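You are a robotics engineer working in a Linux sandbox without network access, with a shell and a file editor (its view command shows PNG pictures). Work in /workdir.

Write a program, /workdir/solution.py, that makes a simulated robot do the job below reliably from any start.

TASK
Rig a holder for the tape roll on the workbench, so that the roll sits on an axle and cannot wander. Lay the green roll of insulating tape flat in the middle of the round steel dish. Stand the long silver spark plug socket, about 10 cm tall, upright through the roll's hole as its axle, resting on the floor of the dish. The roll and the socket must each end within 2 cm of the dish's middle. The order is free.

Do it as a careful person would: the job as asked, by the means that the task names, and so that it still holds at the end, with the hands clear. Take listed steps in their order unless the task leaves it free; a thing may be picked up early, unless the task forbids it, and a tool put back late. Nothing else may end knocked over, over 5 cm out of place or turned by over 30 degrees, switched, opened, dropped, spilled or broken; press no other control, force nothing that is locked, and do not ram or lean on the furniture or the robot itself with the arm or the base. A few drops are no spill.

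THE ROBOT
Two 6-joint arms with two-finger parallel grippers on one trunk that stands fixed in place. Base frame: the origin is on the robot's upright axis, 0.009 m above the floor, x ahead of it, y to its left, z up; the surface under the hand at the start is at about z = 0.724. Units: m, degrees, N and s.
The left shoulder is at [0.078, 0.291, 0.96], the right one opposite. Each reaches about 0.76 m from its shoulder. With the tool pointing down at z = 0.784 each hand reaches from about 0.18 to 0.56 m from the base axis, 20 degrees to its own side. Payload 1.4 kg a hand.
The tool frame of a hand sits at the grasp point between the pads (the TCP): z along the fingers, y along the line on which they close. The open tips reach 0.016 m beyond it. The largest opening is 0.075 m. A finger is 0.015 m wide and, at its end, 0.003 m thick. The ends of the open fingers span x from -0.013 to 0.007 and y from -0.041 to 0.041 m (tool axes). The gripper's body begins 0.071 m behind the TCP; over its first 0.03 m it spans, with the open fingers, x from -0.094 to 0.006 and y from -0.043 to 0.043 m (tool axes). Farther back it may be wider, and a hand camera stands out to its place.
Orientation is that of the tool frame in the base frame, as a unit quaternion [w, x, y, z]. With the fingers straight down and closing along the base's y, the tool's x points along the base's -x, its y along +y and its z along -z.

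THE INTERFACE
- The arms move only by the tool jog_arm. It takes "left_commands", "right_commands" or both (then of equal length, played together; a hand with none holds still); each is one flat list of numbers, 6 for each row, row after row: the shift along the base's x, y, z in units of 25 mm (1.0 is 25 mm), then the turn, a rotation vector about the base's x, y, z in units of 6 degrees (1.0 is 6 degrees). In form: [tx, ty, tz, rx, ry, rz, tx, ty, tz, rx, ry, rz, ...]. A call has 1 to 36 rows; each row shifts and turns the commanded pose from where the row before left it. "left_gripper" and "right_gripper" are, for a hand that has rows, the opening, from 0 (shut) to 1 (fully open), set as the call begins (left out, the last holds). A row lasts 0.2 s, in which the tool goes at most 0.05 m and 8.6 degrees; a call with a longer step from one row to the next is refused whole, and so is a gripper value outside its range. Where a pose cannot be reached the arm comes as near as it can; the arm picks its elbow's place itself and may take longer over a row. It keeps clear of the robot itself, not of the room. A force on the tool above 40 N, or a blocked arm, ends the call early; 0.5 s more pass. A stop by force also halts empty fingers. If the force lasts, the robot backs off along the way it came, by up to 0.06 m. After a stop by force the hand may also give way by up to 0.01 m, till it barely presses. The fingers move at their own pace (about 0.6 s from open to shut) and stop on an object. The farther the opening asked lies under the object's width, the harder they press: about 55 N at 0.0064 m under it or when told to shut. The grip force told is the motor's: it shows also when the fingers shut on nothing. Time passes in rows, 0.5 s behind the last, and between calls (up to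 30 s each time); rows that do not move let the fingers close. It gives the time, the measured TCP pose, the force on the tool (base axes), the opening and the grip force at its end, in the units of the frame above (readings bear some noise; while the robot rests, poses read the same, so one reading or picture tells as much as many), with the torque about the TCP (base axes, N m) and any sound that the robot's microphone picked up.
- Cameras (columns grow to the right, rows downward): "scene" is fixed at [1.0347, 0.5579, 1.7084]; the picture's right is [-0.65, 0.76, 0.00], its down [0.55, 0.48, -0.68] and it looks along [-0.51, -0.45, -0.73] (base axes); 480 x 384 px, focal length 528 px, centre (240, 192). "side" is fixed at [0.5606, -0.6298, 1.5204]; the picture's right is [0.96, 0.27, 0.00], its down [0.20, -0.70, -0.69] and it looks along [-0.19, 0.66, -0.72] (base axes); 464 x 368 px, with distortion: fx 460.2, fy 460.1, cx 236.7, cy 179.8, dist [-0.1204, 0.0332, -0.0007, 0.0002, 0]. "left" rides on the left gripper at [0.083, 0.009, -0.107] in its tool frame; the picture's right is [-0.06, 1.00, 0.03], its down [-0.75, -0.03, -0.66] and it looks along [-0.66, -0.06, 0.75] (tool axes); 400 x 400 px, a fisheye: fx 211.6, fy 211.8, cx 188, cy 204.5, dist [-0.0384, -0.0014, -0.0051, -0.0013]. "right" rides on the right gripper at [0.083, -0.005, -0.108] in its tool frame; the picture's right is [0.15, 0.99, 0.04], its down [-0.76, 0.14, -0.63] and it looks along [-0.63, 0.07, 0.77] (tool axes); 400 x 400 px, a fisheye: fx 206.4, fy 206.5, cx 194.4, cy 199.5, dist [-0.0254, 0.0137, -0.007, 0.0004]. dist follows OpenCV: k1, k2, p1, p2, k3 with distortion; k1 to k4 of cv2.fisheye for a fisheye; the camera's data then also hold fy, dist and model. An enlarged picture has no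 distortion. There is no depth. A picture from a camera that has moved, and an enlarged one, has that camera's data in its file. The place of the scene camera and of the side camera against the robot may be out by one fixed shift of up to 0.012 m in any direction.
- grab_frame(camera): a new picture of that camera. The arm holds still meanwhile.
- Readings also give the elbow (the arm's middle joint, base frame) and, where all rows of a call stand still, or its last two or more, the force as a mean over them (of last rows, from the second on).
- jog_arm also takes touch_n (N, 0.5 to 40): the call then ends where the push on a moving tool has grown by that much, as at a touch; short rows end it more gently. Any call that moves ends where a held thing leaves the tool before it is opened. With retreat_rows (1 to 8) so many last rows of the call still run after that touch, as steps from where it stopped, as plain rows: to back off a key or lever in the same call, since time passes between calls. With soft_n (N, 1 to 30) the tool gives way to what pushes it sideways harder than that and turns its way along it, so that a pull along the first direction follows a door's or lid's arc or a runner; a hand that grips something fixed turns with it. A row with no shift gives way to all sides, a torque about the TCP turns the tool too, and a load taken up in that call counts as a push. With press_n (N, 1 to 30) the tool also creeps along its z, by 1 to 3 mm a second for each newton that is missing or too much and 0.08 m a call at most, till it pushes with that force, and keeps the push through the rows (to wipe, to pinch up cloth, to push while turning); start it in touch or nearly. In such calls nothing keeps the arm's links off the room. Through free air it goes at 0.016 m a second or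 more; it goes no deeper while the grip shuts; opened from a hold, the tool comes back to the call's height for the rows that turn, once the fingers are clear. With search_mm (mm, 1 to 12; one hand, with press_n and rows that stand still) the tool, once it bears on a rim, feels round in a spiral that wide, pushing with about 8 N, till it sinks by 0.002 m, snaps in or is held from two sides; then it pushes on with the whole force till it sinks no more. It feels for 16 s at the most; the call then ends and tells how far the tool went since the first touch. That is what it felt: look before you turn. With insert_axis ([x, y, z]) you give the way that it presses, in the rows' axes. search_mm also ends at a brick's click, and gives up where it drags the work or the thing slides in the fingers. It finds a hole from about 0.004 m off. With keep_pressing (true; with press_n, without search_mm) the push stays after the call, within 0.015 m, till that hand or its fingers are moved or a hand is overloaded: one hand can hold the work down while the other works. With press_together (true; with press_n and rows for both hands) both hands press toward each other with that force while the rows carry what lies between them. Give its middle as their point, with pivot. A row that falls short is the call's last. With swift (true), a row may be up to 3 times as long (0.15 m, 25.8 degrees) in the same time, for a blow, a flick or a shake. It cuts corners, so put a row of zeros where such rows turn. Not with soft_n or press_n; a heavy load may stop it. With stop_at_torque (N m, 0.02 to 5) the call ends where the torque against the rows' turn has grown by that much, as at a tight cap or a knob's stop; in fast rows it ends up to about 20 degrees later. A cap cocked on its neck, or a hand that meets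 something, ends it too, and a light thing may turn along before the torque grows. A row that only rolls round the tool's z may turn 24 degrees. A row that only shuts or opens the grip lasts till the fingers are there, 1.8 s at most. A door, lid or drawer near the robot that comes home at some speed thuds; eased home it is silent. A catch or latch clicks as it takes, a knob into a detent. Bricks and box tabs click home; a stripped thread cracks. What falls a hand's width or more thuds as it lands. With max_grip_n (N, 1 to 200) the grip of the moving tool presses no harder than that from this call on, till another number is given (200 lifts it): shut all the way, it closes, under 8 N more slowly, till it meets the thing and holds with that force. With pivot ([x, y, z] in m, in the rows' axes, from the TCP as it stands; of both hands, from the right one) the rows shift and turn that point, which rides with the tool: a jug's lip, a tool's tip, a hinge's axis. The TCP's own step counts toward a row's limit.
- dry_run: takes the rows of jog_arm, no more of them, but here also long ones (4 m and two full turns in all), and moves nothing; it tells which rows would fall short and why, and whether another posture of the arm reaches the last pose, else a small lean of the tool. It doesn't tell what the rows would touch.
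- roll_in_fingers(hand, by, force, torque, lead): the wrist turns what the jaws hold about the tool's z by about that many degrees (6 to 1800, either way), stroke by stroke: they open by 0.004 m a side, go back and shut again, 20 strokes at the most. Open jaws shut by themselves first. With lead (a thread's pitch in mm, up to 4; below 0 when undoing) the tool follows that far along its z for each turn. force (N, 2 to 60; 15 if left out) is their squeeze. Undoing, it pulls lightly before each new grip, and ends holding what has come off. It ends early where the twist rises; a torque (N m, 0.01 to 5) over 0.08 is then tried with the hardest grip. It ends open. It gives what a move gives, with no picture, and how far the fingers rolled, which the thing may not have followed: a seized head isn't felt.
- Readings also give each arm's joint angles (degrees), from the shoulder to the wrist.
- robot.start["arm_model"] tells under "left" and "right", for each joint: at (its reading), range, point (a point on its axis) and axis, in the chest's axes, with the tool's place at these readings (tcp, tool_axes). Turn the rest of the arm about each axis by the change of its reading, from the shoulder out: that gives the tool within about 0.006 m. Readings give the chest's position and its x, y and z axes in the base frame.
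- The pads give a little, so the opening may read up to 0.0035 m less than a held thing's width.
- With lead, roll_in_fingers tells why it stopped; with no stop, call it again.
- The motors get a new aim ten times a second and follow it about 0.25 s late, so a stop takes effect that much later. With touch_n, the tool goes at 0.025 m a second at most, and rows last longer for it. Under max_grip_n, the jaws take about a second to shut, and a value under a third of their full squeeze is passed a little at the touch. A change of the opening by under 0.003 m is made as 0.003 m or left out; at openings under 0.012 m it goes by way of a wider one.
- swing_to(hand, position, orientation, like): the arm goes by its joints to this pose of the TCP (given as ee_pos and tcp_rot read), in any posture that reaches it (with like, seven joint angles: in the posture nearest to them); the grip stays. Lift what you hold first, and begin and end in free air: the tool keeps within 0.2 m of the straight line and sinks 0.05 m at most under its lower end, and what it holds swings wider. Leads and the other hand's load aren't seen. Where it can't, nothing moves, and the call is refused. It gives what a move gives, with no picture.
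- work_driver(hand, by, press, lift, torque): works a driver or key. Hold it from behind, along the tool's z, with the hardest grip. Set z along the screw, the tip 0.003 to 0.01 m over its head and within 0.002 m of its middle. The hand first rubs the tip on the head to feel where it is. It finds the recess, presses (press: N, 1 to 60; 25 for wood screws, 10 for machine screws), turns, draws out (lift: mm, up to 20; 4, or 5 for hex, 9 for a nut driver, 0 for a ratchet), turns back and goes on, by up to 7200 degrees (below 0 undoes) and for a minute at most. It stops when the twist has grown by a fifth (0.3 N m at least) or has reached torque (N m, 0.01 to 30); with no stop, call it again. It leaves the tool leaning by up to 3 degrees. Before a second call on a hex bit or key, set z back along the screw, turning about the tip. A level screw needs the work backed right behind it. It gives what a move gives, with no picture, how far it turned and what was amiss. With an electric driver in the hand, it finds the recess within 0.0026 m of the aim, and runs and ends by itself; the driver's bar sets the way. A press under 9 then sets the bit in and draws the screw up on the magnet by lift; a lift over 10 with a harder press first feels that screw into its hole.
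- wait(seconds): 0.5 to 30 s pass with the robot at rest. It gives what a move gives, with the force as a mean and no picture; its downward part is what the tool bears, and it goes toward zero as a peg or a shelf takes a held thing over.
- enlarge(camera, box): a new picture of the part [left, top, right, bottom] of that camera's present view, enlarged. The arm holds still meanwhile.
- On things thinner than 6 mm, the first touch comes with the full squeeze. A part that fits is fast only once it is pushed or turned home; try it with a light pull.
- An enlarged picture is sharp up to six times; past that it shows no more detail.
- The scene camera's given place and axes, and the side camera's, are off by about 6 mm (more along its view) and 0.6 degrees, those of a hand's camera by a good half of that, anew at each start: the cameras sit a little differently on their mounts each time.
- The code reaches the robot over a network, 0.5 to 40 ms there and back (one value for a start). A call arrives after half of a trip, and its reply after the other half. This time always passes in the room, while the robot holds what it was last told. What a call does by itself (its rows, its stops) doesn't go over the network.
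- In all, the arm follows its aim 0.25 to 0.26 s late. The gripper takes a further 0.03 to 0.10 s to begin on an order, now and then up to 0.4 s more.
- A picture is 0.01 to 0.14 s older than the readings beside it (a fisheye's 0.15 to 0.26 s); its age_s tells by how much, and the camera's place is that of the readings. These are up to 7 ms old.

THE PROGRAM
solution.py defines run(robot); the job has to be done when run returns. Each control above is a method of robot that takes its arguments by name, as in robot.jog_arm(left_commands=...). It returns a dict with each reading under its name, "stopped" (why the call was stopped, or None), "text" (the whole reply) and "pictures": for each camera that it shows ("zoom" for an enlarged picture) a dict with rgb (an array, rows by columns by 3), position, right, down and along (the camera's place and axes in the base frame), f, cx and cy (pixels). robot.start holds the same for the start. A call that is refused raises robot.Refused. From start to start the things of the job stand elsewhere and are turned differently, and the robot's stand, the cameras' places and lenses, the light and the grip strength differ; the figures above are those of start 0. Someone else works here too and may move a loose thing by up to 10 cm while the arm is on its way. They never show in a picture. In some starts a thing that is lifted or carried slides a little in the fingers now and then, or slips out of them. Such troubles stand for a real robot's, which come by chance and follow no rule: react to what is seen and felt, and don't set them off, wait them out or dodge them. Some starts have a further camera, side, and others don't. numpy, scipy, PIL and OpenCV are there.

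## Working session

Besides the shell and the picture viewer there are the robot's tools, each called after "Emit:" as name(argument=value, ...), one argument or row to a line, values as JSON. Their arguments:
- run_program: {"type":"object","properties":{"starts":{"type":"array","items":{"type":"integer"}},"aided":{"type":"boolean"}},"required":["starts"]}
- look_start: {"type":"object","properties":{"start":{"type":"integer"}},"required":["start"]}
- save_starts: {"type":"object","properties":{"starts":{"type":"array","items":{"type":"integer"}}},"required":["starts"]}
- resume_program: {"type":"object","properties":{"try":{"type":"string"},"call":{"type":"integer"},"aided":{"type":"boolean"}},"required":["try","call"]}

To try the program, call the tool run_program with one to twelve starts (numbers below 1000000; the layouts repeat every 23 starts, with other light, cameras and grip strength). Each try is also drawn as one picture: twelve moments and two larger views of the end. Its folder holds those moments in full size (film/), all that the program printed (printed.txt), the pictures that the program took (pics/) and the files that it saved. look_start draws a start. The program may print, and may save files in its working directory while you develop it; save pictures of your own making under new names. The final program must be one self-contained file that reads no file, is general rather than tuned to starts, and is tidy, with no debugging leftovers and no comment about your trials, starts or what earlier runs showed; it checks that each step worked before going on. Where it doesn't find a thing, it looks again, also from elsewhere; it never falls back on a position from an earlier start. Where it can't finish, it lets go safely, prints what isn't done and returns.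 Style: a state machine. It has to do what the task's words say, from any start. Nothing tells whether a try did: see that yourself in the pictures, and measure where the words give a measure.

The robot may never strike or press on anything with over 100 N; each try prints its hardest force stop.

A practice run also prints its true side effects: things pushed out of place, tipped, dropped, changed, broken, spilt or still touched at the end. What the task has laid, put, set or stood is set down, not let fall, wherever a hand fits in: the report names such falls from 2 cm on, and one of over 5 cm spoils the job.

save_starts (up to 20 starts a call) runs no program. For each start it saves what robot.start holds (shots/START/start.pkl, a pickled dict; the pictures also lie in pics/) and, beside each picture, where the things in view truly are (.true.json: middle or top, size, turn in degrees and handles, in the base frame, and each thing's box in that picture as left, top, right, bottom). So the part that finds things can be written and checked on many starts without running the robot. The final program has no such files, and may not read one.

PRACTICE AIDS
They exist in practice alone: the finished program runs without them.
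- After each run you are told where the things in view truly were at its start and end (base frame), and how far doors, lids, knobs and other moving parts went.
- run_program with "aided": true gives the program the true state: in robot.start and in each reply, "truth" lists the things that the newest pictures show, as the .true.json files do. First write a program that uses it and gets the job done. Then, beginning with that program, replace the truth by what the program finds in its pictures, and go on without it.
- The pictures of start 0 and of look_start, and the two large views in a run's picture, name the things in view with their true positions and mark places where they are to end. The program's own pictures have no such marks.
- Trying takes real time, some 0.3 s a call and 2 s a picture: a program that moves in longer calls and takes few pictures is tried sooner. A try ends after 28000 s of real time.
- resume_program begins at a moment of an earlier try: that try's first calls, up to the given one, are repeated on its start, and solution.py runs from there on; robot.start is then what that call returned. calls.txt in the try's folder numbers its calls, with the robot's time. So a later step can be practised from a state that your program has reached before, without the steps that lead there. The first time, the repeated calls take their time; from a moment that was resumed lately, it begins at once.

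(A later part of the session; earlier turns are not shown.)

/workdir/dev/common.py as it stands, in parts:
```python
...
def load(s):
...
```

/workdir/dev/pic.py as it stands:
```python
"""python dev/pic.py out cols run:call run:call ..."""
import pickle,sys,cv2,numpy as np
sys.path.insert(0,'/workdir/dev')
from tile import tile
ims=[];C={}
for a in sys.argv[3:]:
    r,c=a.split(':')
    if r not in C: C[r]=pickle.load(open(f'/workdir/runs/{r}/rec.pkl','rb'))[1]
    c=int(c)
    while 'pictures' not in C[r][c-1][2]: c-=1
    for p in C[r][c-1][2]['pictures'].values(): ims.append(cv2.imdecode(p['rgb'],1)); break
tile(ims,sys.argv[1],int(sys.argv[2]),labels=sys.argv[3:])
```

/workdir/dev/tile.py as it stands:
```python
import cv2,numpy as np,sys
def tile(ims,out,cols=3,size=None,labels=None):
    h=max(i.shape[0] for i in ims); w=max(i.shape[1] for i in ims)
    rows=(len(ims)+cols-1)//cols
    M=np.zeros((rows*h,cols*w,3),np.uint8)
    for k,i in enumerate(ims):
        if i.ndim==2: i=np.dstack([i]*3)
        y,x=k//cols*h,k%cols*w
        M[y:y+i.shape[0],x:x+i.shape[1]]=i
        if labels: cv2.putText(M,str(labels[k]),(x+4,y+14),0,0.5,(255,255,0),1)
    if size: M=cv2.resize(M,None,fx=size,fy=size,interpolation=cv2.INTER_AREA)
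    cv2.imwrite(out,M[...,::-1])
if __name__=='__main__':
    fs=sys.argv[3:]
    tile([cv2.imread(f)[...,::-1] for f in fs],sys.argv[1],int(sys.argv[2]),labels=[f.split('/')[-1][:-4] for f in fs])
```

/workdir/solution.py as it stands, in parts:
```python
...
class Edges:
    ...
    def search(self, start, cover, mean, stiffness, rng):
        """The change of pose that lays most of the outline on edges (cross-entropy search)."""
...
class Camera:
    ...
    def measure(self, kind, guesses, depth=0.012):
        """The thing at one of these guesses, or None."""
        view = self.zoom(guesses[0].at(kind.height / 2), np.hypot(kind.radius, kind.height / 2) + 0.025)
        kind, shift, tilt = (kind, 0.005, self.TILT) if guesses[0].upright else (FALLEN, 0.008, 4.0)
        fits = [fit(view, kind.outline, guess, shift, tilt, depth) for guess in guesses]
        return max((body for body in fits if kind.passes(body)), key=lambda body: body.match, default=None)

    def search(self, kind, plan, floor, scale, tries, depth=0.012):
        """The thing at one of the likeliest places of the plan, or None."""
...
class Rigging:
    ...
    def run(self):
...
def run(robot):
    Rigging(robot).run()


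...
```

Emit:
run_program(
  starts=[8,9,13,14,15,16],
  aided=true,
)

```text
start 8: the program ran to its end; ended at 439 s after 438 calls; force stops 0; side effects: socket tipped; picture: runs/014_start8/film.png
truly, at the start (base frame, m): insulating tape middle [0.503, 0.251, 0.802], turned -163.0 degrees; steel parts dish middle [0.519, 0.466, 0.814], turned 100.0 degrees; spark plug socket middle [0.402, 0.373, 0.842], turned 38.0 degrees; new spark plug middle [0.528, -0.343, 0.805], turned -36.0 degrees; spark plug carton middle [0.533, -0.336, 0.802], turned -126.0 degrees; wire brush middle [0.493, -0.412, 0.811], turned -86.0 degrees; ratchet middle [0.468, -0.086, 0.809], turned -98.0 degrees; new air filter middle [0.588, -0.432, 0.802], turned -96.0 degrees; extension bar middle [0.573, -0.136, 0.801], turned -76.0 degrees; funnel middle [0.691, -0.254, 0.86], turned -116.0 degrees; socket middle [0.557, -0.013, 0.806], turned -50.0 degrees; spare jack stand release lever middle [0.726, -0.451, 0.976], turned to -0.0 degrees (shut 0.0, open 48.0); spare jack stand middle [0.767, -0.469, 0.921], turned -82.0 degrees; spare jack stand post middle [0.765, -0.469, 1.004], slid to -0.0 (shut 0.0, open 0.139)
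truly, at the end (base frame, m): insulating tape middle [0.521, 0.47, 0.816], turned -143.0 degrees; steel parts dish middle [0.519, 0.466, 0.814], turned 100.0 degrees; spark plug socket middle [0.436, 0.436, 0.806], turned -175.0 degrees; wire brush middle [0.493, -0.412, 0.811], turned -86.0 degrees; new spark plug middle [0.528, -0.343, 0.805], turned -36.0 degrees; spark plug carton middle [0.533, -0.336, 0.802], turned -126.0 degrees; new air filter middle [0.588, -0.432, 0.802], turned -96.0 degrees; socket middle [0.557, -0.013, 0.806], turned -50.0 degrees
truly, parts that move: spare jack stand release lever turns from 0 (shut) to 48 (open) degrees: -0 at the start, -0 to -0 on the way, -0 at the end; spare jack stand post slides from 0 (shut) to 139 (open) mm: -0 at the start, -0 to -0 on the way, -0 at the end
PICK: toppled on purpose
Not found: socket
Not done: the socket does not stand through it there

start 9: the program ran to its end; ended at 216 s after 193 calls; force stops 0; side effects: socket tipped; spark plug socket was let fall 4 cm into its place; picture: runs/014_start9/film.png
truly, at the start (base frame, m): insulating tape middle [0.391, -0.116, 0.788], turned 135.0 degrees; steel parts dish middle [0.686, 0.07, 0.8], turned 177.0 degrees; spark plug socket middle [0.475, 0.048, 0.828], turned -102.0 degrees; socket middle [0.397, -0.469, 0.793], turned -176.0 degrees; ratchet middle [0.314, -0.452, 0.794], turned -92.0 degrees
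truly, at the end (base frame, m): insulating tape middle [0.689, 0.071, 0.802], turned 166.0 degrees; steel parts dish middle [0.686, 0.07, 0.8], turned 177.0 degrees; spark plug socket middle [0.512, 0.003, 0.791], turned 55.0 degrees; ratchet middle [0.314, -0.452, 0.794], turned -92.0 degrees; socket middle [0.397, -0.469, 0.793], turned -176.0 degrees; extension bar middle [0.222, -0.599, 0.788], turned 176.0 degrees; new spark plug middle [0.151, -0.677, 0.791], turned -84.0 degrees; spark plug carton middle [0.159, -0.676, 0.787], turned -174.0 degrees; funnel middle [0.253, -0.784, 0.84], turned -97.0 degrees; lid middle [0.372, -0.857, 1.0], turned -147.0 degrees; wire brush middle [0.048, -0.69, 0.798], turned -135.0 degrees; new air filter middle [0.093, -0.773, 0.788], turned -145.0 degrees; motor oil bottle middle [0.372, -0.857, 0.893], turned -147.0 degrees; spare jack stand release lever middle [0.168, -0.887, 0.958], turned to -0.0 degrees (shut 0.0, open 48.0)
truly, parts that move: spare jack stand release lever turns from 0 (shut) to 48 (open) degrees: -0 at the start, -0 to -0 on the way, -0 at the end
PICK: toppled on purpose
PICK: the hand's camera does not find the socket
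PICK: the hand's camera does not find the socket
PICK: the hand's camera does not find the socket
PICK: the hand's camera does not find the socket
PICK: the hand's camera does not find the socket
PICK: the hand's camera does not find the socket
PICK: the hand's camera does not find the socket
PICK: the hand's camera does not find the socket
PICK: the hand's camera does not find the socket
Not done: the socket does not stand through it there

start 13: the program ran to its end; ended at 334 s after 338 calls; force stops 0; side effects: socket tipped; picture: runs/014_start13/film.png
truly, at the start (base frame, m): insulating tape middle [0.491, 0.091, 0.708], turned 40.0 degrees; steel parts dish middle [0.684, 0.127, 0.719], turned 120.0 degrees; spark plug socket middle [0.559, 0.041, 0.743], turned 7.0 degrees; socket middle [0.456, -0.302, 0.712], turned -103.0 degrees; ratchet middle [0.402, -0.306, 0.715], turned -70.0 degrees; extension bar middle [0.43, -0.449, 0.708], turned -171.0 degrees
truly, at the end (base frame, m): insulating tape middle [0.691, 0.128, 0.721], turned 59.0 degrees; steel parts dish middle [0.684, 0.127, 0.719], turned 120.0 degrees; spark plug socket middle [0.516, -0.011, 0.711], turned 156.0 degrees; socket middle [0.456, -0.302, 0.712], turned -103.0 degrees; ratchet middle [0.402, -0.306, 0.715], turned -70.0 degrees
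truly, parts that move: spare jack stand post slides from 0 (shut) to 122 (open) mm: -0 at the start, -0 to -0 on the way, -0 at the end; spare jack stand release lever turns from 0 (shut) to 48 (open) degrees: -0 at the start, -0 to -0 on the way, -0 at the end; jack stand release lever turns from 0 (shut) to 48 (open) degrees: -0 at the start, -0 to -0 on the way, -0 at the end
PICK: stopped in row 7 (left hand): the held thing left the tool; the commanded pose is now the measured one
PICK: toppled on purpose
PICK: the hand's camera does not find the socket
WITHDRAW: the right arm has stopped short
PICK: the hand's camera does not find the socket
PICK: the hand's camera does not find the socket
PICK: the hand's camera does not find the socket
PICK: the hand's camera does not find the socket
PICK: the hand's camera does not find the socket
PICK: the hand's camera does not find the socket
Not done: the socket does not stand through it there

start 14: the program ran to its end; ended at 234 s after 201 calls; force stops 0; side effects: socket tipped; spark plug socket was let fall 3 cm into its place; picture: runs/014_start14/film.png
truly, at the start (base frame, m): insulating tape middle [0.523, -0.206, 0.714], turned -142.0 degrees; steel parts dish middle [0.552, 0.167, 0.724], turned 87.0 degrees; spark plug socket middle [0.503, -0.017, 0.75], turned 154.0 degrees; ratchet middle [0.287, -0.396, 0.721], turned -159.0 degrees; extension bar middle [0.383, -0.507, 0.713], turned -177.0 degrees; socket middle [0.422, -0.365, 0.718], turned -158.0 degrees; new spark plug middle [0.296, -0.622, 0.717], turned -34.0 degrees; wire brush middle [0.177, -0.576, 0.724], turned -119.0 degrees; spark plug carton middle [0.3, -0.615, 0.714], turned -124.0 degrees; funnel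 middle [0.425, -0.606, 0.762], turned -112.0 degrees; lid middle [0.487, -0.693, 0.906], turned -132.0 degrees; spare jack stand release lever middle [0.293, -0.773, 0.868], turned to -0.0 degrees (shut 0.0, open 48.0); motor oil bottle middle [0.487, -0.693, 0.809], turned -132.0 degrees; spare jack stand post middle [0.31, -0.807, 0.892], slid to -0.0 (shut 0.0, open 0.123); new air filter middle [0.202, -0.709, 0.714], turned -114.0 degrees; spare jack stand middle [0.311, -0.808, 0.819], turned -120.0 degrees
truly, at the end (base frame, m): insulating tape middle [0.558, 0.165, 0.727], turned -116.0 degrees; steel parts dish middle [0.552, 0.167, 0.724], turned 87.0 degrees; spark plug socket middle [0.559, -0.053, 0.716], turned 25.0 degrees; ratchet middle [0.287, -0.396, 0.721], turned -159.0 degrees; extension bar middle [0.383, -0.507, 0.713], turned -177.0 degrees; new spark plug middle [0.296, -0.622, 0.717], turned -34.0 degrees; spark plug carton middle [0.3, -0.615, 0.714], turned -124.0 degrees; wire brush middle [0.177, -0.576, 0.724], turned -119.0 degrees; socket middle [0.422, -0.365, 0.718], turned -158.0 degrees; funnel middle [0.425, -0.606, 0.762], turned -112.0 degrees; lid middle [0.487, -0.693, 0.906], turned -132.0 degrees; spare jack stand release lever middle [0.293, -0.773, 0.868], turned to -0.0 degrees (shut 0.0, open 48.0); new air filter middle [0.202, -0.709, 0.714], turned -114.0 degrees; motor oil bottle middle [0.487, -0.693, 0.809], turned -132.0 degrees; spare jack stand post middle [0.31, -0.807, 0.892], slid to -0.0 (shut 0.0, open 0.123); spare jack stand middle [0.311, -0.808, 0.819], turned -120.0 degrees
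truly, parts that move: spare jack stand release lever turns from 0 (shut) to 48 (open) degrees: -0 at the start, -0 to -0 on the way, -0 at the end; spare jack stand post slides from 0 (shut) to 123 (open) mm: -0 at the start, -0 to -0 on the way, -0 at the end
PICK: toppled on purpose
PICK: the hand's camera does not find the socket
PICK: the hand's camera does not find the socket
PICK: the hand's camera does not find the socket
PICK: the hand's camera does not find the socket
PICK: the hand's camera does not find the socket
PICK: the hand's camera does not find the socket
PICK: the hand's camera does not find the socket
PICK: the hand's camera does not find the socket
PICK: the hand's camera does not find the socket
Not done: the socket does not stand through it there

start 15: the program ran to its end; ended at 205 s after 233 calls; force stops 0; side effects: none; picture: runs/014_start15/film.png
truly, at the start (base frame, m): insulating tape middle [0.445, 0.197, 0.706], turned -161.0 degrees; steel parts dish middle [0.516, 0.591, 0.717], turned -109.0 degrees; spark plug socket middle [0.357, 0.343, 0.742], turned 49.0 degrees; ratchet middle [0.495, 0.015, 0.712], turned -122.0 degrees; extension bar middle [0.574, -0.043, 0.706], turned -141.0 degrees; socket middle [0.596, 0.061, 0.711], turned -34.0 degrees; wire brush middle [0.478, -0.273, 0.715], turned -105.0 degrees
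truly, at the end (base frame, m): 
PICK: toppled on purpose
PICK: stopped in row 5 (left hand): the held thing left the tool; the commanded pose is now the measured one
Done: the roll lies in the middle of the dish and the socket stands through it.

start 16: the program ran to its end; ended at 209 s after 191 calls; force stops 0; side effects: socket tipped; picture: runs/014_start16/film.png
truly, at the start (base frame, m): insulating tape middle [0.502, -0.232, 0.752], turned -147.0 degrees; steel parts dish middle [0.517, 0.195, 0.763], turned -61.0 degrees; spark plug socket middle [0.38, 0.028, 0.789], turned 2.0 degrees; ratchet middle [0.525, -0.501, 0.758], turned -92.0 degrees; socket middle [0.634, -0.426, 0.756], turned -44.0 degrees; extension bar middle [0.639, -0.562, 0.751], turned -131.0 degrees
truly, at the end (base frame, m): insulating tape middle [0.521, 0.198, 0.765], turned -112.0 degrees; steel parts dish middle [0.517, 0.195, 0.763], turned -61.0 degrees; spark plug socket middle [0.43, 0.054, 0.755], turned 127.0 degrees; ratchet middle [0.525, -0.501, 0.758], turned -92.0 degrees; socket middle [0.634, -0.426, 0.756], turned -44.0 degrees
truly, parts that move: jack stand release lever turns from 0 (shut) to 48 (open) degrees: -0 at the start, -0 to -0 on the way, -0 at the end; jack stand post slides from 0 (shut) to 127 (open) mm: 25.1 at the start, 25.1 to 25.1 on the way, 25.1 at the end
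PICK: the hand's camera does not find the socket
PICK: the hand's camera does not find the socket
PICK: the hand's camera does not find the socket
PICK: the hand's camera does not find the socket
PICK: toppled on purpose
PICK: the hand's camera does not find the socket
PICK: the hand's camera does not find the socket
PICK: the socket is not where it was
PICK: the hand's camera does not find the socket
PICK: the hand's camera does not find the socket
Not done: the socket does not stand through it there
```

```bash
cd /workdir && for s in 9 13 14 16; do echo START $s; sed -n '/TOPPLE/,$p' runs/014_start$s/log.txt | sed "/PRINT PICK: the hand/q" | grep "fit shaft\|things\|PRINT\|job" | sed 's/things.*socket/socket/' | awk '{k=$1} /fit/{if(k==pk && $4<=pm) next; pk=k; pm=$4} {print}' | cut -c1-150; done; echo 16 first; sed "/PRINT PICK: the hand/q" runs/014_start16/log.txt | tail -9 | cut -c1-170; grep -B4 -A3 "stopped short" runs/014_start13/log.txt | cut -c1-250; tail -8 runs/014_start15/log.txt | cut -c1-200
```

```text
START 9
 77 PRINT PICK: toppled on purpose
 97     fit shaft_ 0.59 [0.77 0.58 0.26 0.56] at [ 0.567 -0.039  0.783] moved [17.  8. -6.] [-47.6  30.2]
 97     fit shaft_ 0.70 [0.83 0.57 0.61 0.83] at [ 0.563 -0.038  0.79 ] moved [ 0. -8.  1.] [-47.5  32. ]
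 97  socket': (array([0.482, 0.017, 0.789]), array([ 0.83, -0.55,  0.  ]))} 0.9848306302125043
 98  job 2.78 socket left (array([ 0.462, -0.079,  0.789]), array([-0., -1.,  0.]))
102     fit shaft_ 0.42 [0.5  0.27 0.43 0.52] at [ 0.574 -0.048  0.775] moved [  4.  -6. -14.] [-47.8  30.2]
102     fit shaft_ 0.47 [0.48 0.62 0.19 0.44] at [ 0.594 -0.073  0.717] moved [ 21. -26. -60.] [-47.6  29.9]
102     fit shaft_ 0.48 [0.5  0.62 0.2  0.43] at [ 0.594 -0.073  0.716] moved [ 14. -18. -49.] [-47.6  29.9]
103     fit shaft_ 0.23 [0.16 0.18 0.33 0.37] at [0.635 0.023 0.824] moved [ 7.  6. -1.] [57.2  1.2]
103     fit shaft_ 0.30 [0.32 0.37 0.28 0.15] at [ 0.656 -0.017  0.817] moved [31. -9. -8.] [52.7 22.5]
104     fit shaft_ 0.46 [0.58 0.51 0.38 0.19] at [ 0.507 -0.017  0.707] moved [ 26. -34. -82.] [ 47.9 -31.4]
104 PRINT PICK: the hand's camera does not find the socket
START 13
102 PRINT PICK: toppled on purpose
122     fit shaft_ 0.35 [0.53 0.34 0.1  0.24] at [ 0.419 -0.28   0.713] moved [-11.   1.   5.] [-30.3  48.3]
122     fit shaft_ 0.37 [0.52 0.26 0.39 0.25] at [ 0.411 -0.294  0.704] moved [-8. -7. -4.] [-13.5  55.1]
123     fit shaft_ 0.31 [0.35 0.39 0.19 0.15] at [ 0.717 -0.091  0.706] moved [ 4.  1. -2.] [56.3 10.5]
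124     fit shaft_ 0.34 [0.1  0.74 0.25 0.09] at [ 0.428 -0.369  0.714] moved [-16.  -1.   6.] [-25.4  51.2]
124     fit shaft_ 0.37 [0.78 0.04 0.22 0.34] at [ 0.453 -0.387  0.691] moved [ -6. -26. -17.] [-38.6  41.2]
125     fit shaft_ 0.27 [0.42 0.22 0.1  0.2 ] at [0.646 0.07  0.715] moved [-9. -7.  7.] [-29.1  48.6]
126     fit shaft_ 0.35 [0.42 0.37 0.19 0.28] at [0.629 0.083 0.71 ] moved [ 5. 23.  2.] [-11.3  55.9]
128     fit shaft_ 0.68 [0.77 0.58 0.6  0.8 ] at [ 0.497 -0.041  0.691] moved [-19.   7. -17.] [25.8 51. ]
128     fit shaft_ 0.76 [0.86 0.71 0.55 0.82] at [ 0.492 -0.035  0.684] moved [ -9.   8. -24.] [25.8 51.1]
153     fit shaft_ 0.35 [0.55 0.32 0.1  0.26] at [ 0.42  -0.279  0.715] moved [-9.  2.  6.] [-30.7  48.1]
153     fit shaft_ 0.37 [0.52 0.25 0.41 0.25] at [ 0.411 -0.295  0.703] moved [-8. -7. -5.] [-13.6  55.1]
154     fit shaft_ 0.29 [0.34 0.37 0.16 0.18] at [ 0.715 -0.092  0.705] moved [ 2.  0. -2.] [56.4  9.6]
154     fit shaft_ 0.30 [0.34 0.39 0.18 0.18] at [ 0.719 -0.09   0.707] moved [ 9. 16. -1.] [56.3 10.8]
155     fit shaft_ 0.35 [0.13 0.74 0.28 0.05] at [ 0.422 -0.381  0.706] moved [-22. -13.  -2.] [-29.8  48.7]
155     fit shaft_ 0.36 [0.78 0.05 0.28 0.22] at [ 0.458 -0.379  0.696] moved [ -0. -18. -12.] [-34.   45.7]
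155     fit shaft_ 0.37 [0.12 0.79 0.28 0.08] at [ 0.434 -0.356  0.721] moved [ 3.  9. 12.] [-15.3  55.1]
156     fit shaft_ 0.29 [0.48 0.21 0.11 0.26] at [0.634 0.064 0.702] moved [-18. -13.  -6.] [-26.4  50.6]
157     fit shaft_ 0.34 [0.42 0.36 0.16 0.29] at [0.629 0.082 0.709] moved [ 5. 22.  1.] [-12.8  55.7]
159     fit shaft_ 0.68 [0.76 0.58 0.59 0.79] at [ 0.497 -0.041  0.691] moved [-19.   7. -17.] [25.7 51.1]
159     fit shaft_ 0.69 [0.79 0.62 0.54 0.74] at [ 0.494 -0.038  0.687] moved [ -9.   8. -21.] [27.3 50.1]
161     fit shaft_ 0.28 [0.29 0.16 0.27 0.53] at [ 1.032 -0.037  0.695] moved [-9.  2. -1.] [-54.6  17. ]
161     fit shaft_ 0.29 [0.2  0.29 0.3  0.5 ] at [ 1.009 -0.07   0.689] moved [-19. -20.  -7.] [-41.8  38.8]
162     fit shaft_ 0.28 [0.08 0.34 0.68 0.21] at [0.6   0.54  0.692] moved [ -1. -20.  -4.] [-11.5  56.1]
162     fit shaft_ 0.37 [0.56 0.06 0.89 0.11] at [0.627 0.553 0.688] moved [ 10. -12.   4.] [-9.  55.7]
163     fit shaft_ 0.29 [0.21 0.22 0.51 0.37] at [0.741 0.11  0.733] moved [ -8.  -1. -11.] [-43.   37.9]
163     fit shaft_ 0.33 [0.31 0.24 0.31 0.54] at [0.909 0.049 0.661] moved [ -5.   9. -11.] [-51.8  24.4]
163     fit shaft_ 0.49 [0.52 0.68 0.36 0.19] at [0.835 0.062 0.689] moved [ 3. -7. -7.] [-20.4  51.4]
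164     fit shaft_ 0.21 [0.08 0.09 0.39 0.57] at [0.525 0.401 0.739] moved [-10.   7.  -5.] [-20.4  53.4]
164     fit shaft_ 0.40 [0.97 0.09 0.14 0.12] at [0.562 0.398 0.714] moved [ 10.   6. -18.] [-39.8  39.8]
164     fit shaft_ 0.41 [0.98 0.09 0.19 0.09] at [0.558 0.398 0.717] moved [-9.  3. -3.] [-36.7  41.4]
165     fit shaft_ 0.25 [0.09 0.43 0.14 0.34] at [0.601 0.583 0.69 ] moved [-14.  19.   6.] [-30.2  48.5]
165     fit shaft_ 0.28 [0.07 0.32 0.69 0.22] at [0.545 0.522 0.72 ] moved [ 0. -4.  0.] [-2.6 57.2]
190     fit shaft_ 0.30 [0.34 0.38 0.2  0.16] at [ 0.715 -0.093  0.705] moved [ 1. -1. -3.] [56.3 10.2]
191     fit shaft_ 0.35 [0.53 0.34 0.1  0.26] at [ 0.42  -0.279  0.715] moved [-10.   2.   6.] [-30.8  48. ]
191     fit shaft_ 0.37 [0.53 0.27 0.4  0.24] at [ 0.41  -0.296  0.703] moved [-9. -8. -6.] [-13.9  55.1]
192     fit shaft_ 0.35 [0.12 0.74 0.28 0.07] at [ 0.428 -0.37   0.714] moved [-17.  -2.   6.] [-26.8  50.5]
192     fit shaft_ 0.37 [0.78 0.05 0.21 0.32] at [ 0.452 -0.388  0.691] moved [ -7. -26. -18.] [-38.3  41.5]
193     fit shaft_ 0.27 [0.43 0.22 0.09 0.22] at [0.642 0.067 0.71 ] moved [-13. -10.   2.] [-27.6  49.8]
194     fit shaft_ 0.34 [0.42 0.36 0.18 0.3 ] at [0.627 0.081 0.708] moved [ 4. 22. -0.] [-12.8  55.7]
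196     fit shaft_ 0.68 [0.75 0.61 0.63 0.77] at [ 0.497 -0.041  0.691] moved [-16.  10. -17.] [25.9 50.9]
198     fit shaft_ 0.31 [0.25 0.06 0.33 0.95] at [0.569 0.347 0.692] moved [ 15.  10. -28.] [-22.7  52.6]
198     fit shaft_ 0.44 [0.98 0.09 0.37 0.12] at [0.578 0.357 0.697] moved [-14.   5.   1.] [-40.4  39.1]
199     fit shaft_ 0.26 [0.38 0.11 0.43 0.2 ] at [0.463 0.239 0.727] moved [ 0. -6.  7.] [-52.8  22.2]
199     fit shaft_ 0.27 [0.37 0.1  0.56 0.12] at [0.473 0.236 0.72 ] moved [ 3. -7. 12.] [-52.9  21.7]
200     fit shaft_ 0.33 [0.35 0.19 0.49 0.45] at [0.416 0.175 0.728] moved [12. 19. 20.] [-43.3  37.4]
201     fit shaft_ 0.32 [0.32 0.25 0.45 0.35] at [0.405 0.183 0.739] moved [29.  4. -5.] [-42.5  38.4]
202     fit shaft_ 0.24 [0.11 0.34 0.35 0.16] at [0.383 0.165 0.744] moved [ 2.  9. 12.] [-40.9  39.6]
227     fit shaft_ 0.31 [0.35 0.39 0.18 0.16] at [ 0.714 -0.094  0.705] moved [ 1. -1. -4.] [56.3 10.2]
228     fit shaft_ 0.35 [0.52 0.32 0.14 0.28] at [ 0.421 -0.279  0.715] moved [-9.  2.  7.] [-30.8  48.1]
228     fit shaft_ 0.37 [0.52 0.27 0.39 0.24] at [ 0.411 -0.295  0.703] moved [-8. -7. -5.] [-13.8  55.1]
229     fit shaft_ 0.35 [0.11 0.74 0.25 0.11] at [ 0.422 -0.376  0.708] moved [-23.  -8.   0.] [-24.2  51.9]
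229     fit shaft_ 0.37 [0.78 0.04 0.21 0.34] at [ 0.454 -0.386  0.692] moved [ -5. -24. -16.] [-39.4  40.3]
230     fit shaft_ 0.28 [0.46 0.21 0.11 0.23] at [0.644 0.07  0.712] moved [-10.  -6.   4.] [-25.5  51.3]
231     fit shaft_ 0.34 [0.42 0.36 0.18 0.29] at [0.628 0.082 0.709] moved [ 4. 22.  0.] [-12.4  55.7]
233     fit shaft_ 0.68 [0.77 0.58 0.59 0.79] at [ 0.497 -0.041  0.692] moved [-19.   7. -16.] [25.7 51.1]
233     fit shaft_ 0.75 [0.86 0.72 0.55 0.81] at [ 0.492 -0.035  0.684] moved [ -9.   8. -24.] [25.8 51.1]
235     fit shaft_ 0.42 [0.69 0.31 0.37 0.16] at [0.804 0.085 0.66 ] moved [ 13. -14. -12.] [25.2 50.4]
235     fit shaft_ 0.47 [0.69 0.4  0.18 0.43] at [0.779 0.119 0.674] moved [15. -6.  2.] [43.9 32.5]
236     fit shaft_ 0.35 [0.25 0.13 0.4  0.97] at [0.538 0.28  0.683] moved [-17.  -4.  10.] [-29.1  49.3]
236     fit shaft_ 0.47 [0.82 0.09 0.56 0.43] at [0.548 0.298 0.69 ] moved [-11.  10.  18.] [-45.1  35.2]
237     fit shaft_ 0.52 [0.42 0.75 0.36 0.4 ] at [ 0.254 -0.828  0.685] moved [  7. -36. -23.] [52.4 22.8]
237     fit shaft_ 0.58 [0.53 0.8  0.33 0.44] at [ 0.255 -0.852  0.678] moved [  3. -22. -18.] [53.6 19.7]
237     fit shaft_ 0.61 [0.59 0.85 0.34 0.43] at [ 0.261 -0.883  0.667] moved [  7. -14. -17.] [52.3 23.1]
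237  socket': (array([ 0.25 , -0.754,  0.708]), array([0.82, 0.57, 0.  ]))} 0.8835102212453404
238  job 1.05 socket right (array([0.565, 0.046, 0.695]), array([0., 0., 1.]))
243     fit shaft_ 0.48 [0.24 0.79 0.54 0.26] at [ 0.389 -0.681  0.746] moved [-1. -2. 14.] [-26.7  50.6]
243     fit shaft_ 0.65 [0.8  0.83 0.04 0.6 ] at [ 0.415 -0.663  0.742] moved [11. 16. -2.] [-31.2  47.6]
244     fit shaft_ 0.20 [0.15 0.15 0.13 0.48] at [ 0.336 -0.916  0.73 ] moved [ 15.  16. -14.] [ 3.4 57.2]
244     fit shaft_ 0.22 [0.18 0.12 0.2  0.54] at [ 0.347 -0.916  0.721] moved [ 28.  16. -11.] [-7.9 56.6]
244     fit shaft_ 0.24 [0.14 0.15 0.11 0.76] at [ 0.335 -0.911  0.73 ] moved [15. 20. -2.] [19.6 53.5]
245     fit shaft_ 0.27 [0.13 0.53 0.16 0.11] at [ 0.261 -0.74   0.699] moved [11. 14. -9.] [49.6 28.6]
245 PRINT PICK: the hand's camera does not find the socket
START 14
 76 PRINT PICK: toppled on purpose
 96     fit shaft_ 0.61 [0.55 0.56 0.62 0.82] at [ 0.588 -0.086  0.72 ] moved [-2. -9.  1.] [-24.4  51.8]
 96  socket': (array([ 0.55 , -0.004,  0.719]), array([ 0.43, -0.9 ,  0.  ]))} 0.8966482550494665
 97  job 3.65 socket left (array([ 0.517, -0.01 ,  0.719]), array([-0., -1.,  0.]))
101     fit shaft_ 0.31 [0.24 0.41 0.25 0.29] at [ 0.649 -0.179  0.745] moved [-24.   3. -10.] [45.5 34.8]
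101     fit shaft_ 0.36 [0.17 0.57 0.4  0.26] at [ 0.67  -0.211  0.734] moved [-10.  -7.  -8.] [50.  25.3]
102     fit shaft_ 0.32 [0.51 0.19 0.34 0.18] at [ 0.679 -0.231  0.752] moved [-3. -7.  9.] [39.3 41.7]
102     fit shaft_ 0.39 [0.36 0.5  0.25 0.33] at [ 0.657 -0.18   0.749] moved [-12.  38.  -6.] [30.  48.7]
102     fit shaft_ 0.46 [0.53 0.56 0.19 0.4 ] at [ 0.737 -0.298  0.712] moved [ 37. -60. -30.] [28.5 49.7]
103     fit shaft_ 0.48 [0.46 0.31 0.68 0.68] at [ 0.548 -0.005  0.719] moved [-2. -1.  0.] [ 25.8 -51.1]
103 PRINT PICK: the hand's camera does not find the socket
START 16
121 PRINT PICK: toppled on purpose
141     fit shaft_ 0.59 [0.5  0.66 0.69 0.55] at [0.396 0.025 0.75 ] moved [ 9. -2. -2.] [44.7 35.7]
141  socket': (array([0.396, 0.026, 0.752]), array([0.79, 0.62, 0.  ]))} 0.9387085202258192
142  job 2.67 socket left (array([ 0.443, -0.057,  0.752]), array([-0., -1.,  0.]))
146     fit shaft_ 0.37 [0.33 0.42 0.51 0.23] at [0.406 0.026 0.726] moved [-12.  -8.  -2.] [43.  37.4]
146     fit shaft_ 0.49 [0.4  0.39 0.76 0.63] at [0.425 0.042 0.692] moved [  0.   1. -24.] [41.4 37.6]
147     fit shaft_ 0.25 [0.1  0.39 0.34 0.18] at [0.557 0.153 0.726] moved [  7. -12.   9.] [-0.5 57.3]
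147     fit shaft_ 0.29 [0.17 0.34 0.47 0.25] at [0.561 0.155 0.729] moved [ -2. -12.  12.] [-17.3  54.4]
147     fit shaft_ 0.31 [0.27 0.46 0.12 0.3 ] at [0.479 0.183 0.745] moved [ 8.  6. -7.] [56.7 -4.6]
148     fit shaft_ 0.41 [0.32 0.43 0.41 0.56] at [0.412 0.03  0.718] moved [ 16.   4. -35.] [42.  38.8]
148 PRINT PICK: the hand's camera does not find the socket
16 first
 59     fit socket 0.52 [0.56 0.61 0.27 0.64 0.88 0.25 0.64 0.06 0.61 0.12 0.16] at [0.378 0.009 0.747] moved [ 3. -7. -4.] [1. 3.]
 59     fit socket 0.53 [0.57 0.62 0.27 0.66 0.89 0.31 0.73 0.02 0.67 0.1  0.07] at [0.378 0.009 0.747] moved [ 13. -19. -16.] [0.5 3.2]
 59     fit socket 0.54 [0.58 0.62 0.28 0.65 0.89 0.33 0.71 0.06 0.61 0.18 0.12] at [0.377 0.009 0.747] moved [ 21. -29. -28.] [0.2 3.3]
 59     fit socket 0.53 [0.57 0.58 0.24 0.76 0.89 0.17 0.46 0.71 0.44 0.12 0.08] at [0.38  0.007 0.748] moved [-7.  4.  9.] [-1.7  5.1]
 60     fit socket 0.31 [0.16 0.99 0.15 0.09 0.12 0.17 0.05 0.01 0.04 0.08 0.4 ] at [0.299 0.008 0.767] moved [ 5. -3.  5.] [-0.3  0.9]
 60     fit socket 0.32 [0.19 0.98 0.11 0.12 0.15 0.09 0.04 0.01 0.02 0.05 0.42] at [ 0.299 -0.005  0.74 ] moved [  4.  -6. -10.] [-0.4 -1.2]
 60     fit socket 0.32 [0.19 0.99 0.1  0.13 0.09 0.03 0.02 0.15 0.08 0.1  0.51] at [0.3   0.033 0.788] moved [ 6.  7. 13.] [-0.3 -1.7]
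 61     fit socket 0.53 [0.62 0.64 0.28 0.56 0.87 0.24 0.72 0.04 0.68 0.06 0.06] at [0.378 0.009 0.747] moved [ -4. -19.   8.] [0.6 3.3]
 61 PRINT PICK: the hand's camera does not find the socket
244     fit shaft_ 0.24 [0.14 0.15 0.11 0.76] at [ 0.335 -0.911  0.73 ] moved [15. 20. -2.] [19.6 53.5]
245     fit shaft_ 0.27 [0.13 0.53 0.16 0.11] at [ 0.261 -0.74   0.699] moved [11. 14. -9.] [49.6 28.6]
245 PRINT PICK: the hand's camera does not find the socket
245 == WITHDRAW i[0.691, 0.128, 0.721]t0 s[0.684, 0.127, 0.719]t0 s[0.516, -0.011, 0.711]t90
247 PRINT WITHDRAW: the right arm has stopped short
247 == WITHDRAW i[0.691, 0.128, 0.721]t0 s[0.684, 0.127, 0.719]t0 s[0.516, -0.011, 0.711]t90
248       mv r [ 0.285 -0.133  0.934] lean 20 [-3.6  3.9 -1.9] [1.5 0.1 0. ] [1.0, -1.6, -1.4] 0.0751
248 == SURVEY i[0.691, 0.128, 0.721]t0 s[0.684, 0.127, 0.719]t0 s[0.516, -0.011, 0.711]t90
230       mv l [0.34  0.293 0.939] lean 20 [0.8 1.1 1.9] [-0.2 -0.4  0.4] [1.7, 0.8, 0.6] 0.0746
230 == SURVEY i[0.445, 0.197, 0.706]t0 s[0.516, 0.591, 0.717]t0 s[0.357, 0.343, 0.742]t0
231     fit dish_o 0.69 [0.74 0.59] at [0.521 0.596 0.694] moved [ 6. -3. -6.] [-0.1  1. ]
232     fit tape_o 0.72 [0.74 0.69 0.71 0.64 0.73 0.81 0.94] at [0.521 0.603 0.711] moved [ 1. -1. -1.] [0.1 0.3]
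233     fit socket 0.56 [0.62 0.44 0.21 0.72 0.46 0.86 0.83 0.6  0.88 0.82 0.33] at [0.524 0.601 0.708] moved [ 4. -1. -4.] [ 0.8 -0. ]
233  things {'tape roll': array([0.519, 0.603, 0.712]), 'dish': array([0.515, 0.598, 0.7  ]), 'socket': array([0.521, 0.603, 0.712])} 0.8890028432068523
233 == DECIDE i[0.445, 0.197, 0.706]t0 s[0.516, 0.591, 0.717]t0 s[0.357, 0.343, 0.742]t0
233 PRINT Done: the roll lies in the middle of the dish and the socket stands through it.
```

```bash
cd /workdir && python dev/pic.py /tmp/a.png 4 014_start9:101 014_start9:104 014_start14:100 014_start14:103 014_start16:148 014_start16:59 014_start13:128 014_start8:$(grep -A2 "PRINT PICK: topp" runs/014_start8/log.txt | tail -1 | awk '{print $1+9}') && python -c "
import cv2;i=cv2.imread('/tmp/a.png');cv2.imwrite('/tmp/a.png',cv2.resize(i,None,fx=.8,fy=.8,interpolation=cv2.INTER_AREA))"
```

```text
(no output)
```

View /tmp/a.png

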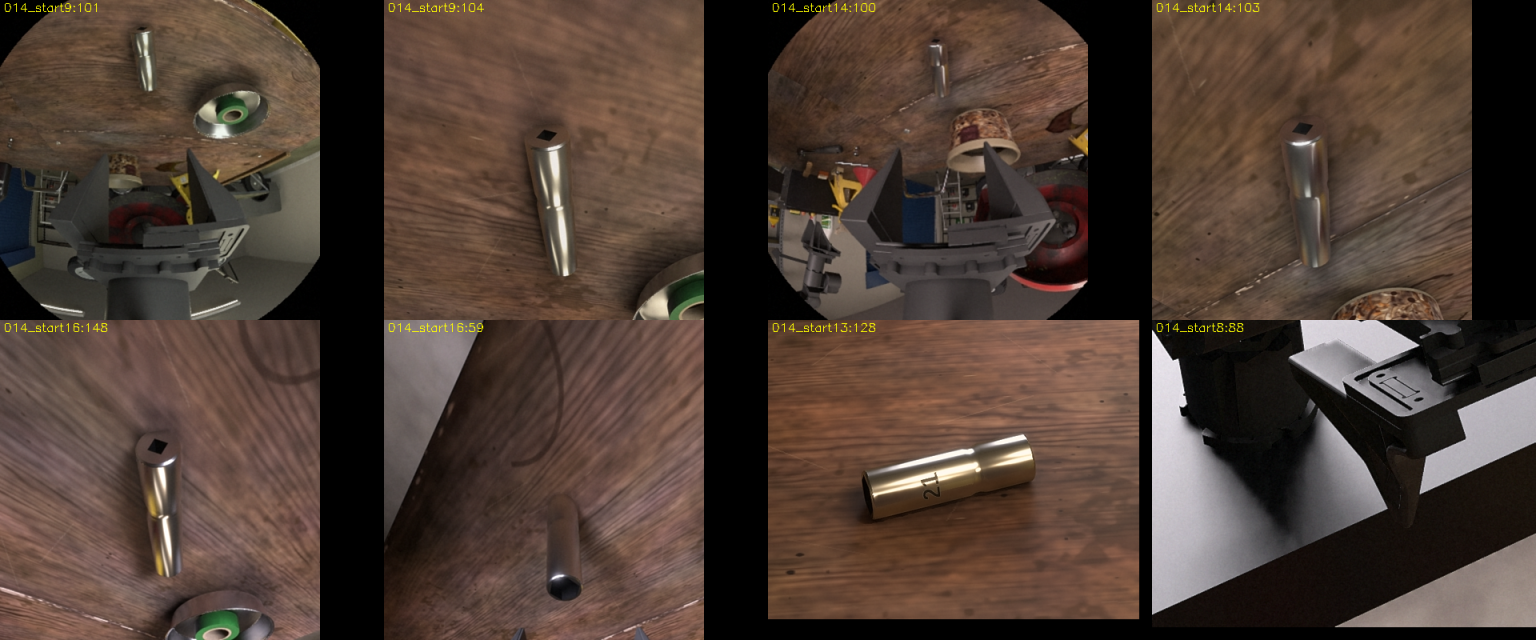

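```bash
cd /workdir && cp solution.py runs/014_solution.py && cat > dev/replay.py <<'E'
"""replay a recorded run with the program that made it; keep the measure() and search() inputs"""
import sys,pickle,cv2,numpy as np,os,io,contextlib
from multiprocessing import Pool
def go(run):
    G={}; exec(open(f'/workdir/runs/{run[:3]}_solution.py').read(),G)
    st,rec=pickle.load(open(f'/workdir/runs/{run}/rec.pkl','rb')); it=iter(enumerate(rec)); out=[]; cur={}; T={}
    class Robot:
        start=st
        class Refused(Exception): pass
        def __getattr__(s,n):
            def g(**k):
                i,(m,kk,r)=next(it); assert m==n,(i,m,n); cur['i']=i+1; r=dict(r)
                for t in r.get('truth',[]): T[t['name']]=t
                if 'pictures' in r: r['pictures']={c:dict(p,rgb=cv2.imdecode(p['rgb'],1)) for c,p in r['pictures'].items()}
                return r
            return g
    def keep(cls,name):
        f=getattr(cls,name)
        def g(s,*a):
            v=f(s,*a); R=cur['R']
            out.append(dict(run=run,i=cur['i'],what=name,cam=s.name,pic=v.picture,eye=v.eye,axes=v.axes,bench=R.bench,scale=R.scale,truth=T.get('spark plug socket'),things={k.name:(b.foot,b.axis) for k,b in R.things.items()},aim=a[0] if a else None)); return v
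        setattr(cls,name,g)
    keep(G['Camera'],'frame'); keep(G['Camera'],'zoom')
    r0=G['Rigging'].run
    G['Rigging'].run=lambda s:(cur.update(R=s),r0(s))
    os.makedirs('/tmp/'+run,exist_ok=True); os.chdir('/tmp/'+run)
    try:
        with contextlib.redirect_stdout(io.StringIO()): G['run'](Robot())
    except (AssertionError,StopIteration) as e: print(run,'diverged',e)
    pickle.dump(out,open(f'/workdir/runs/{run}/looks.pkl','wb')); return run,len(out)
if __name__=='__main__': print(Pool(2).map(go,sys.argv[1:]))
E
export OMP_NUM_THREADS=1; time python dev/replay.py 014_start{8,9,13,14,15,16}
```

```text
[('014_start8', 369), ('014_start9', 115), ('014_start13', 236), ('014_start14', 119), ('014_start15', 93), ('014_start16', 114)]
real	8m10.260s
user	14m24.042s
sys	0m5.464s
```

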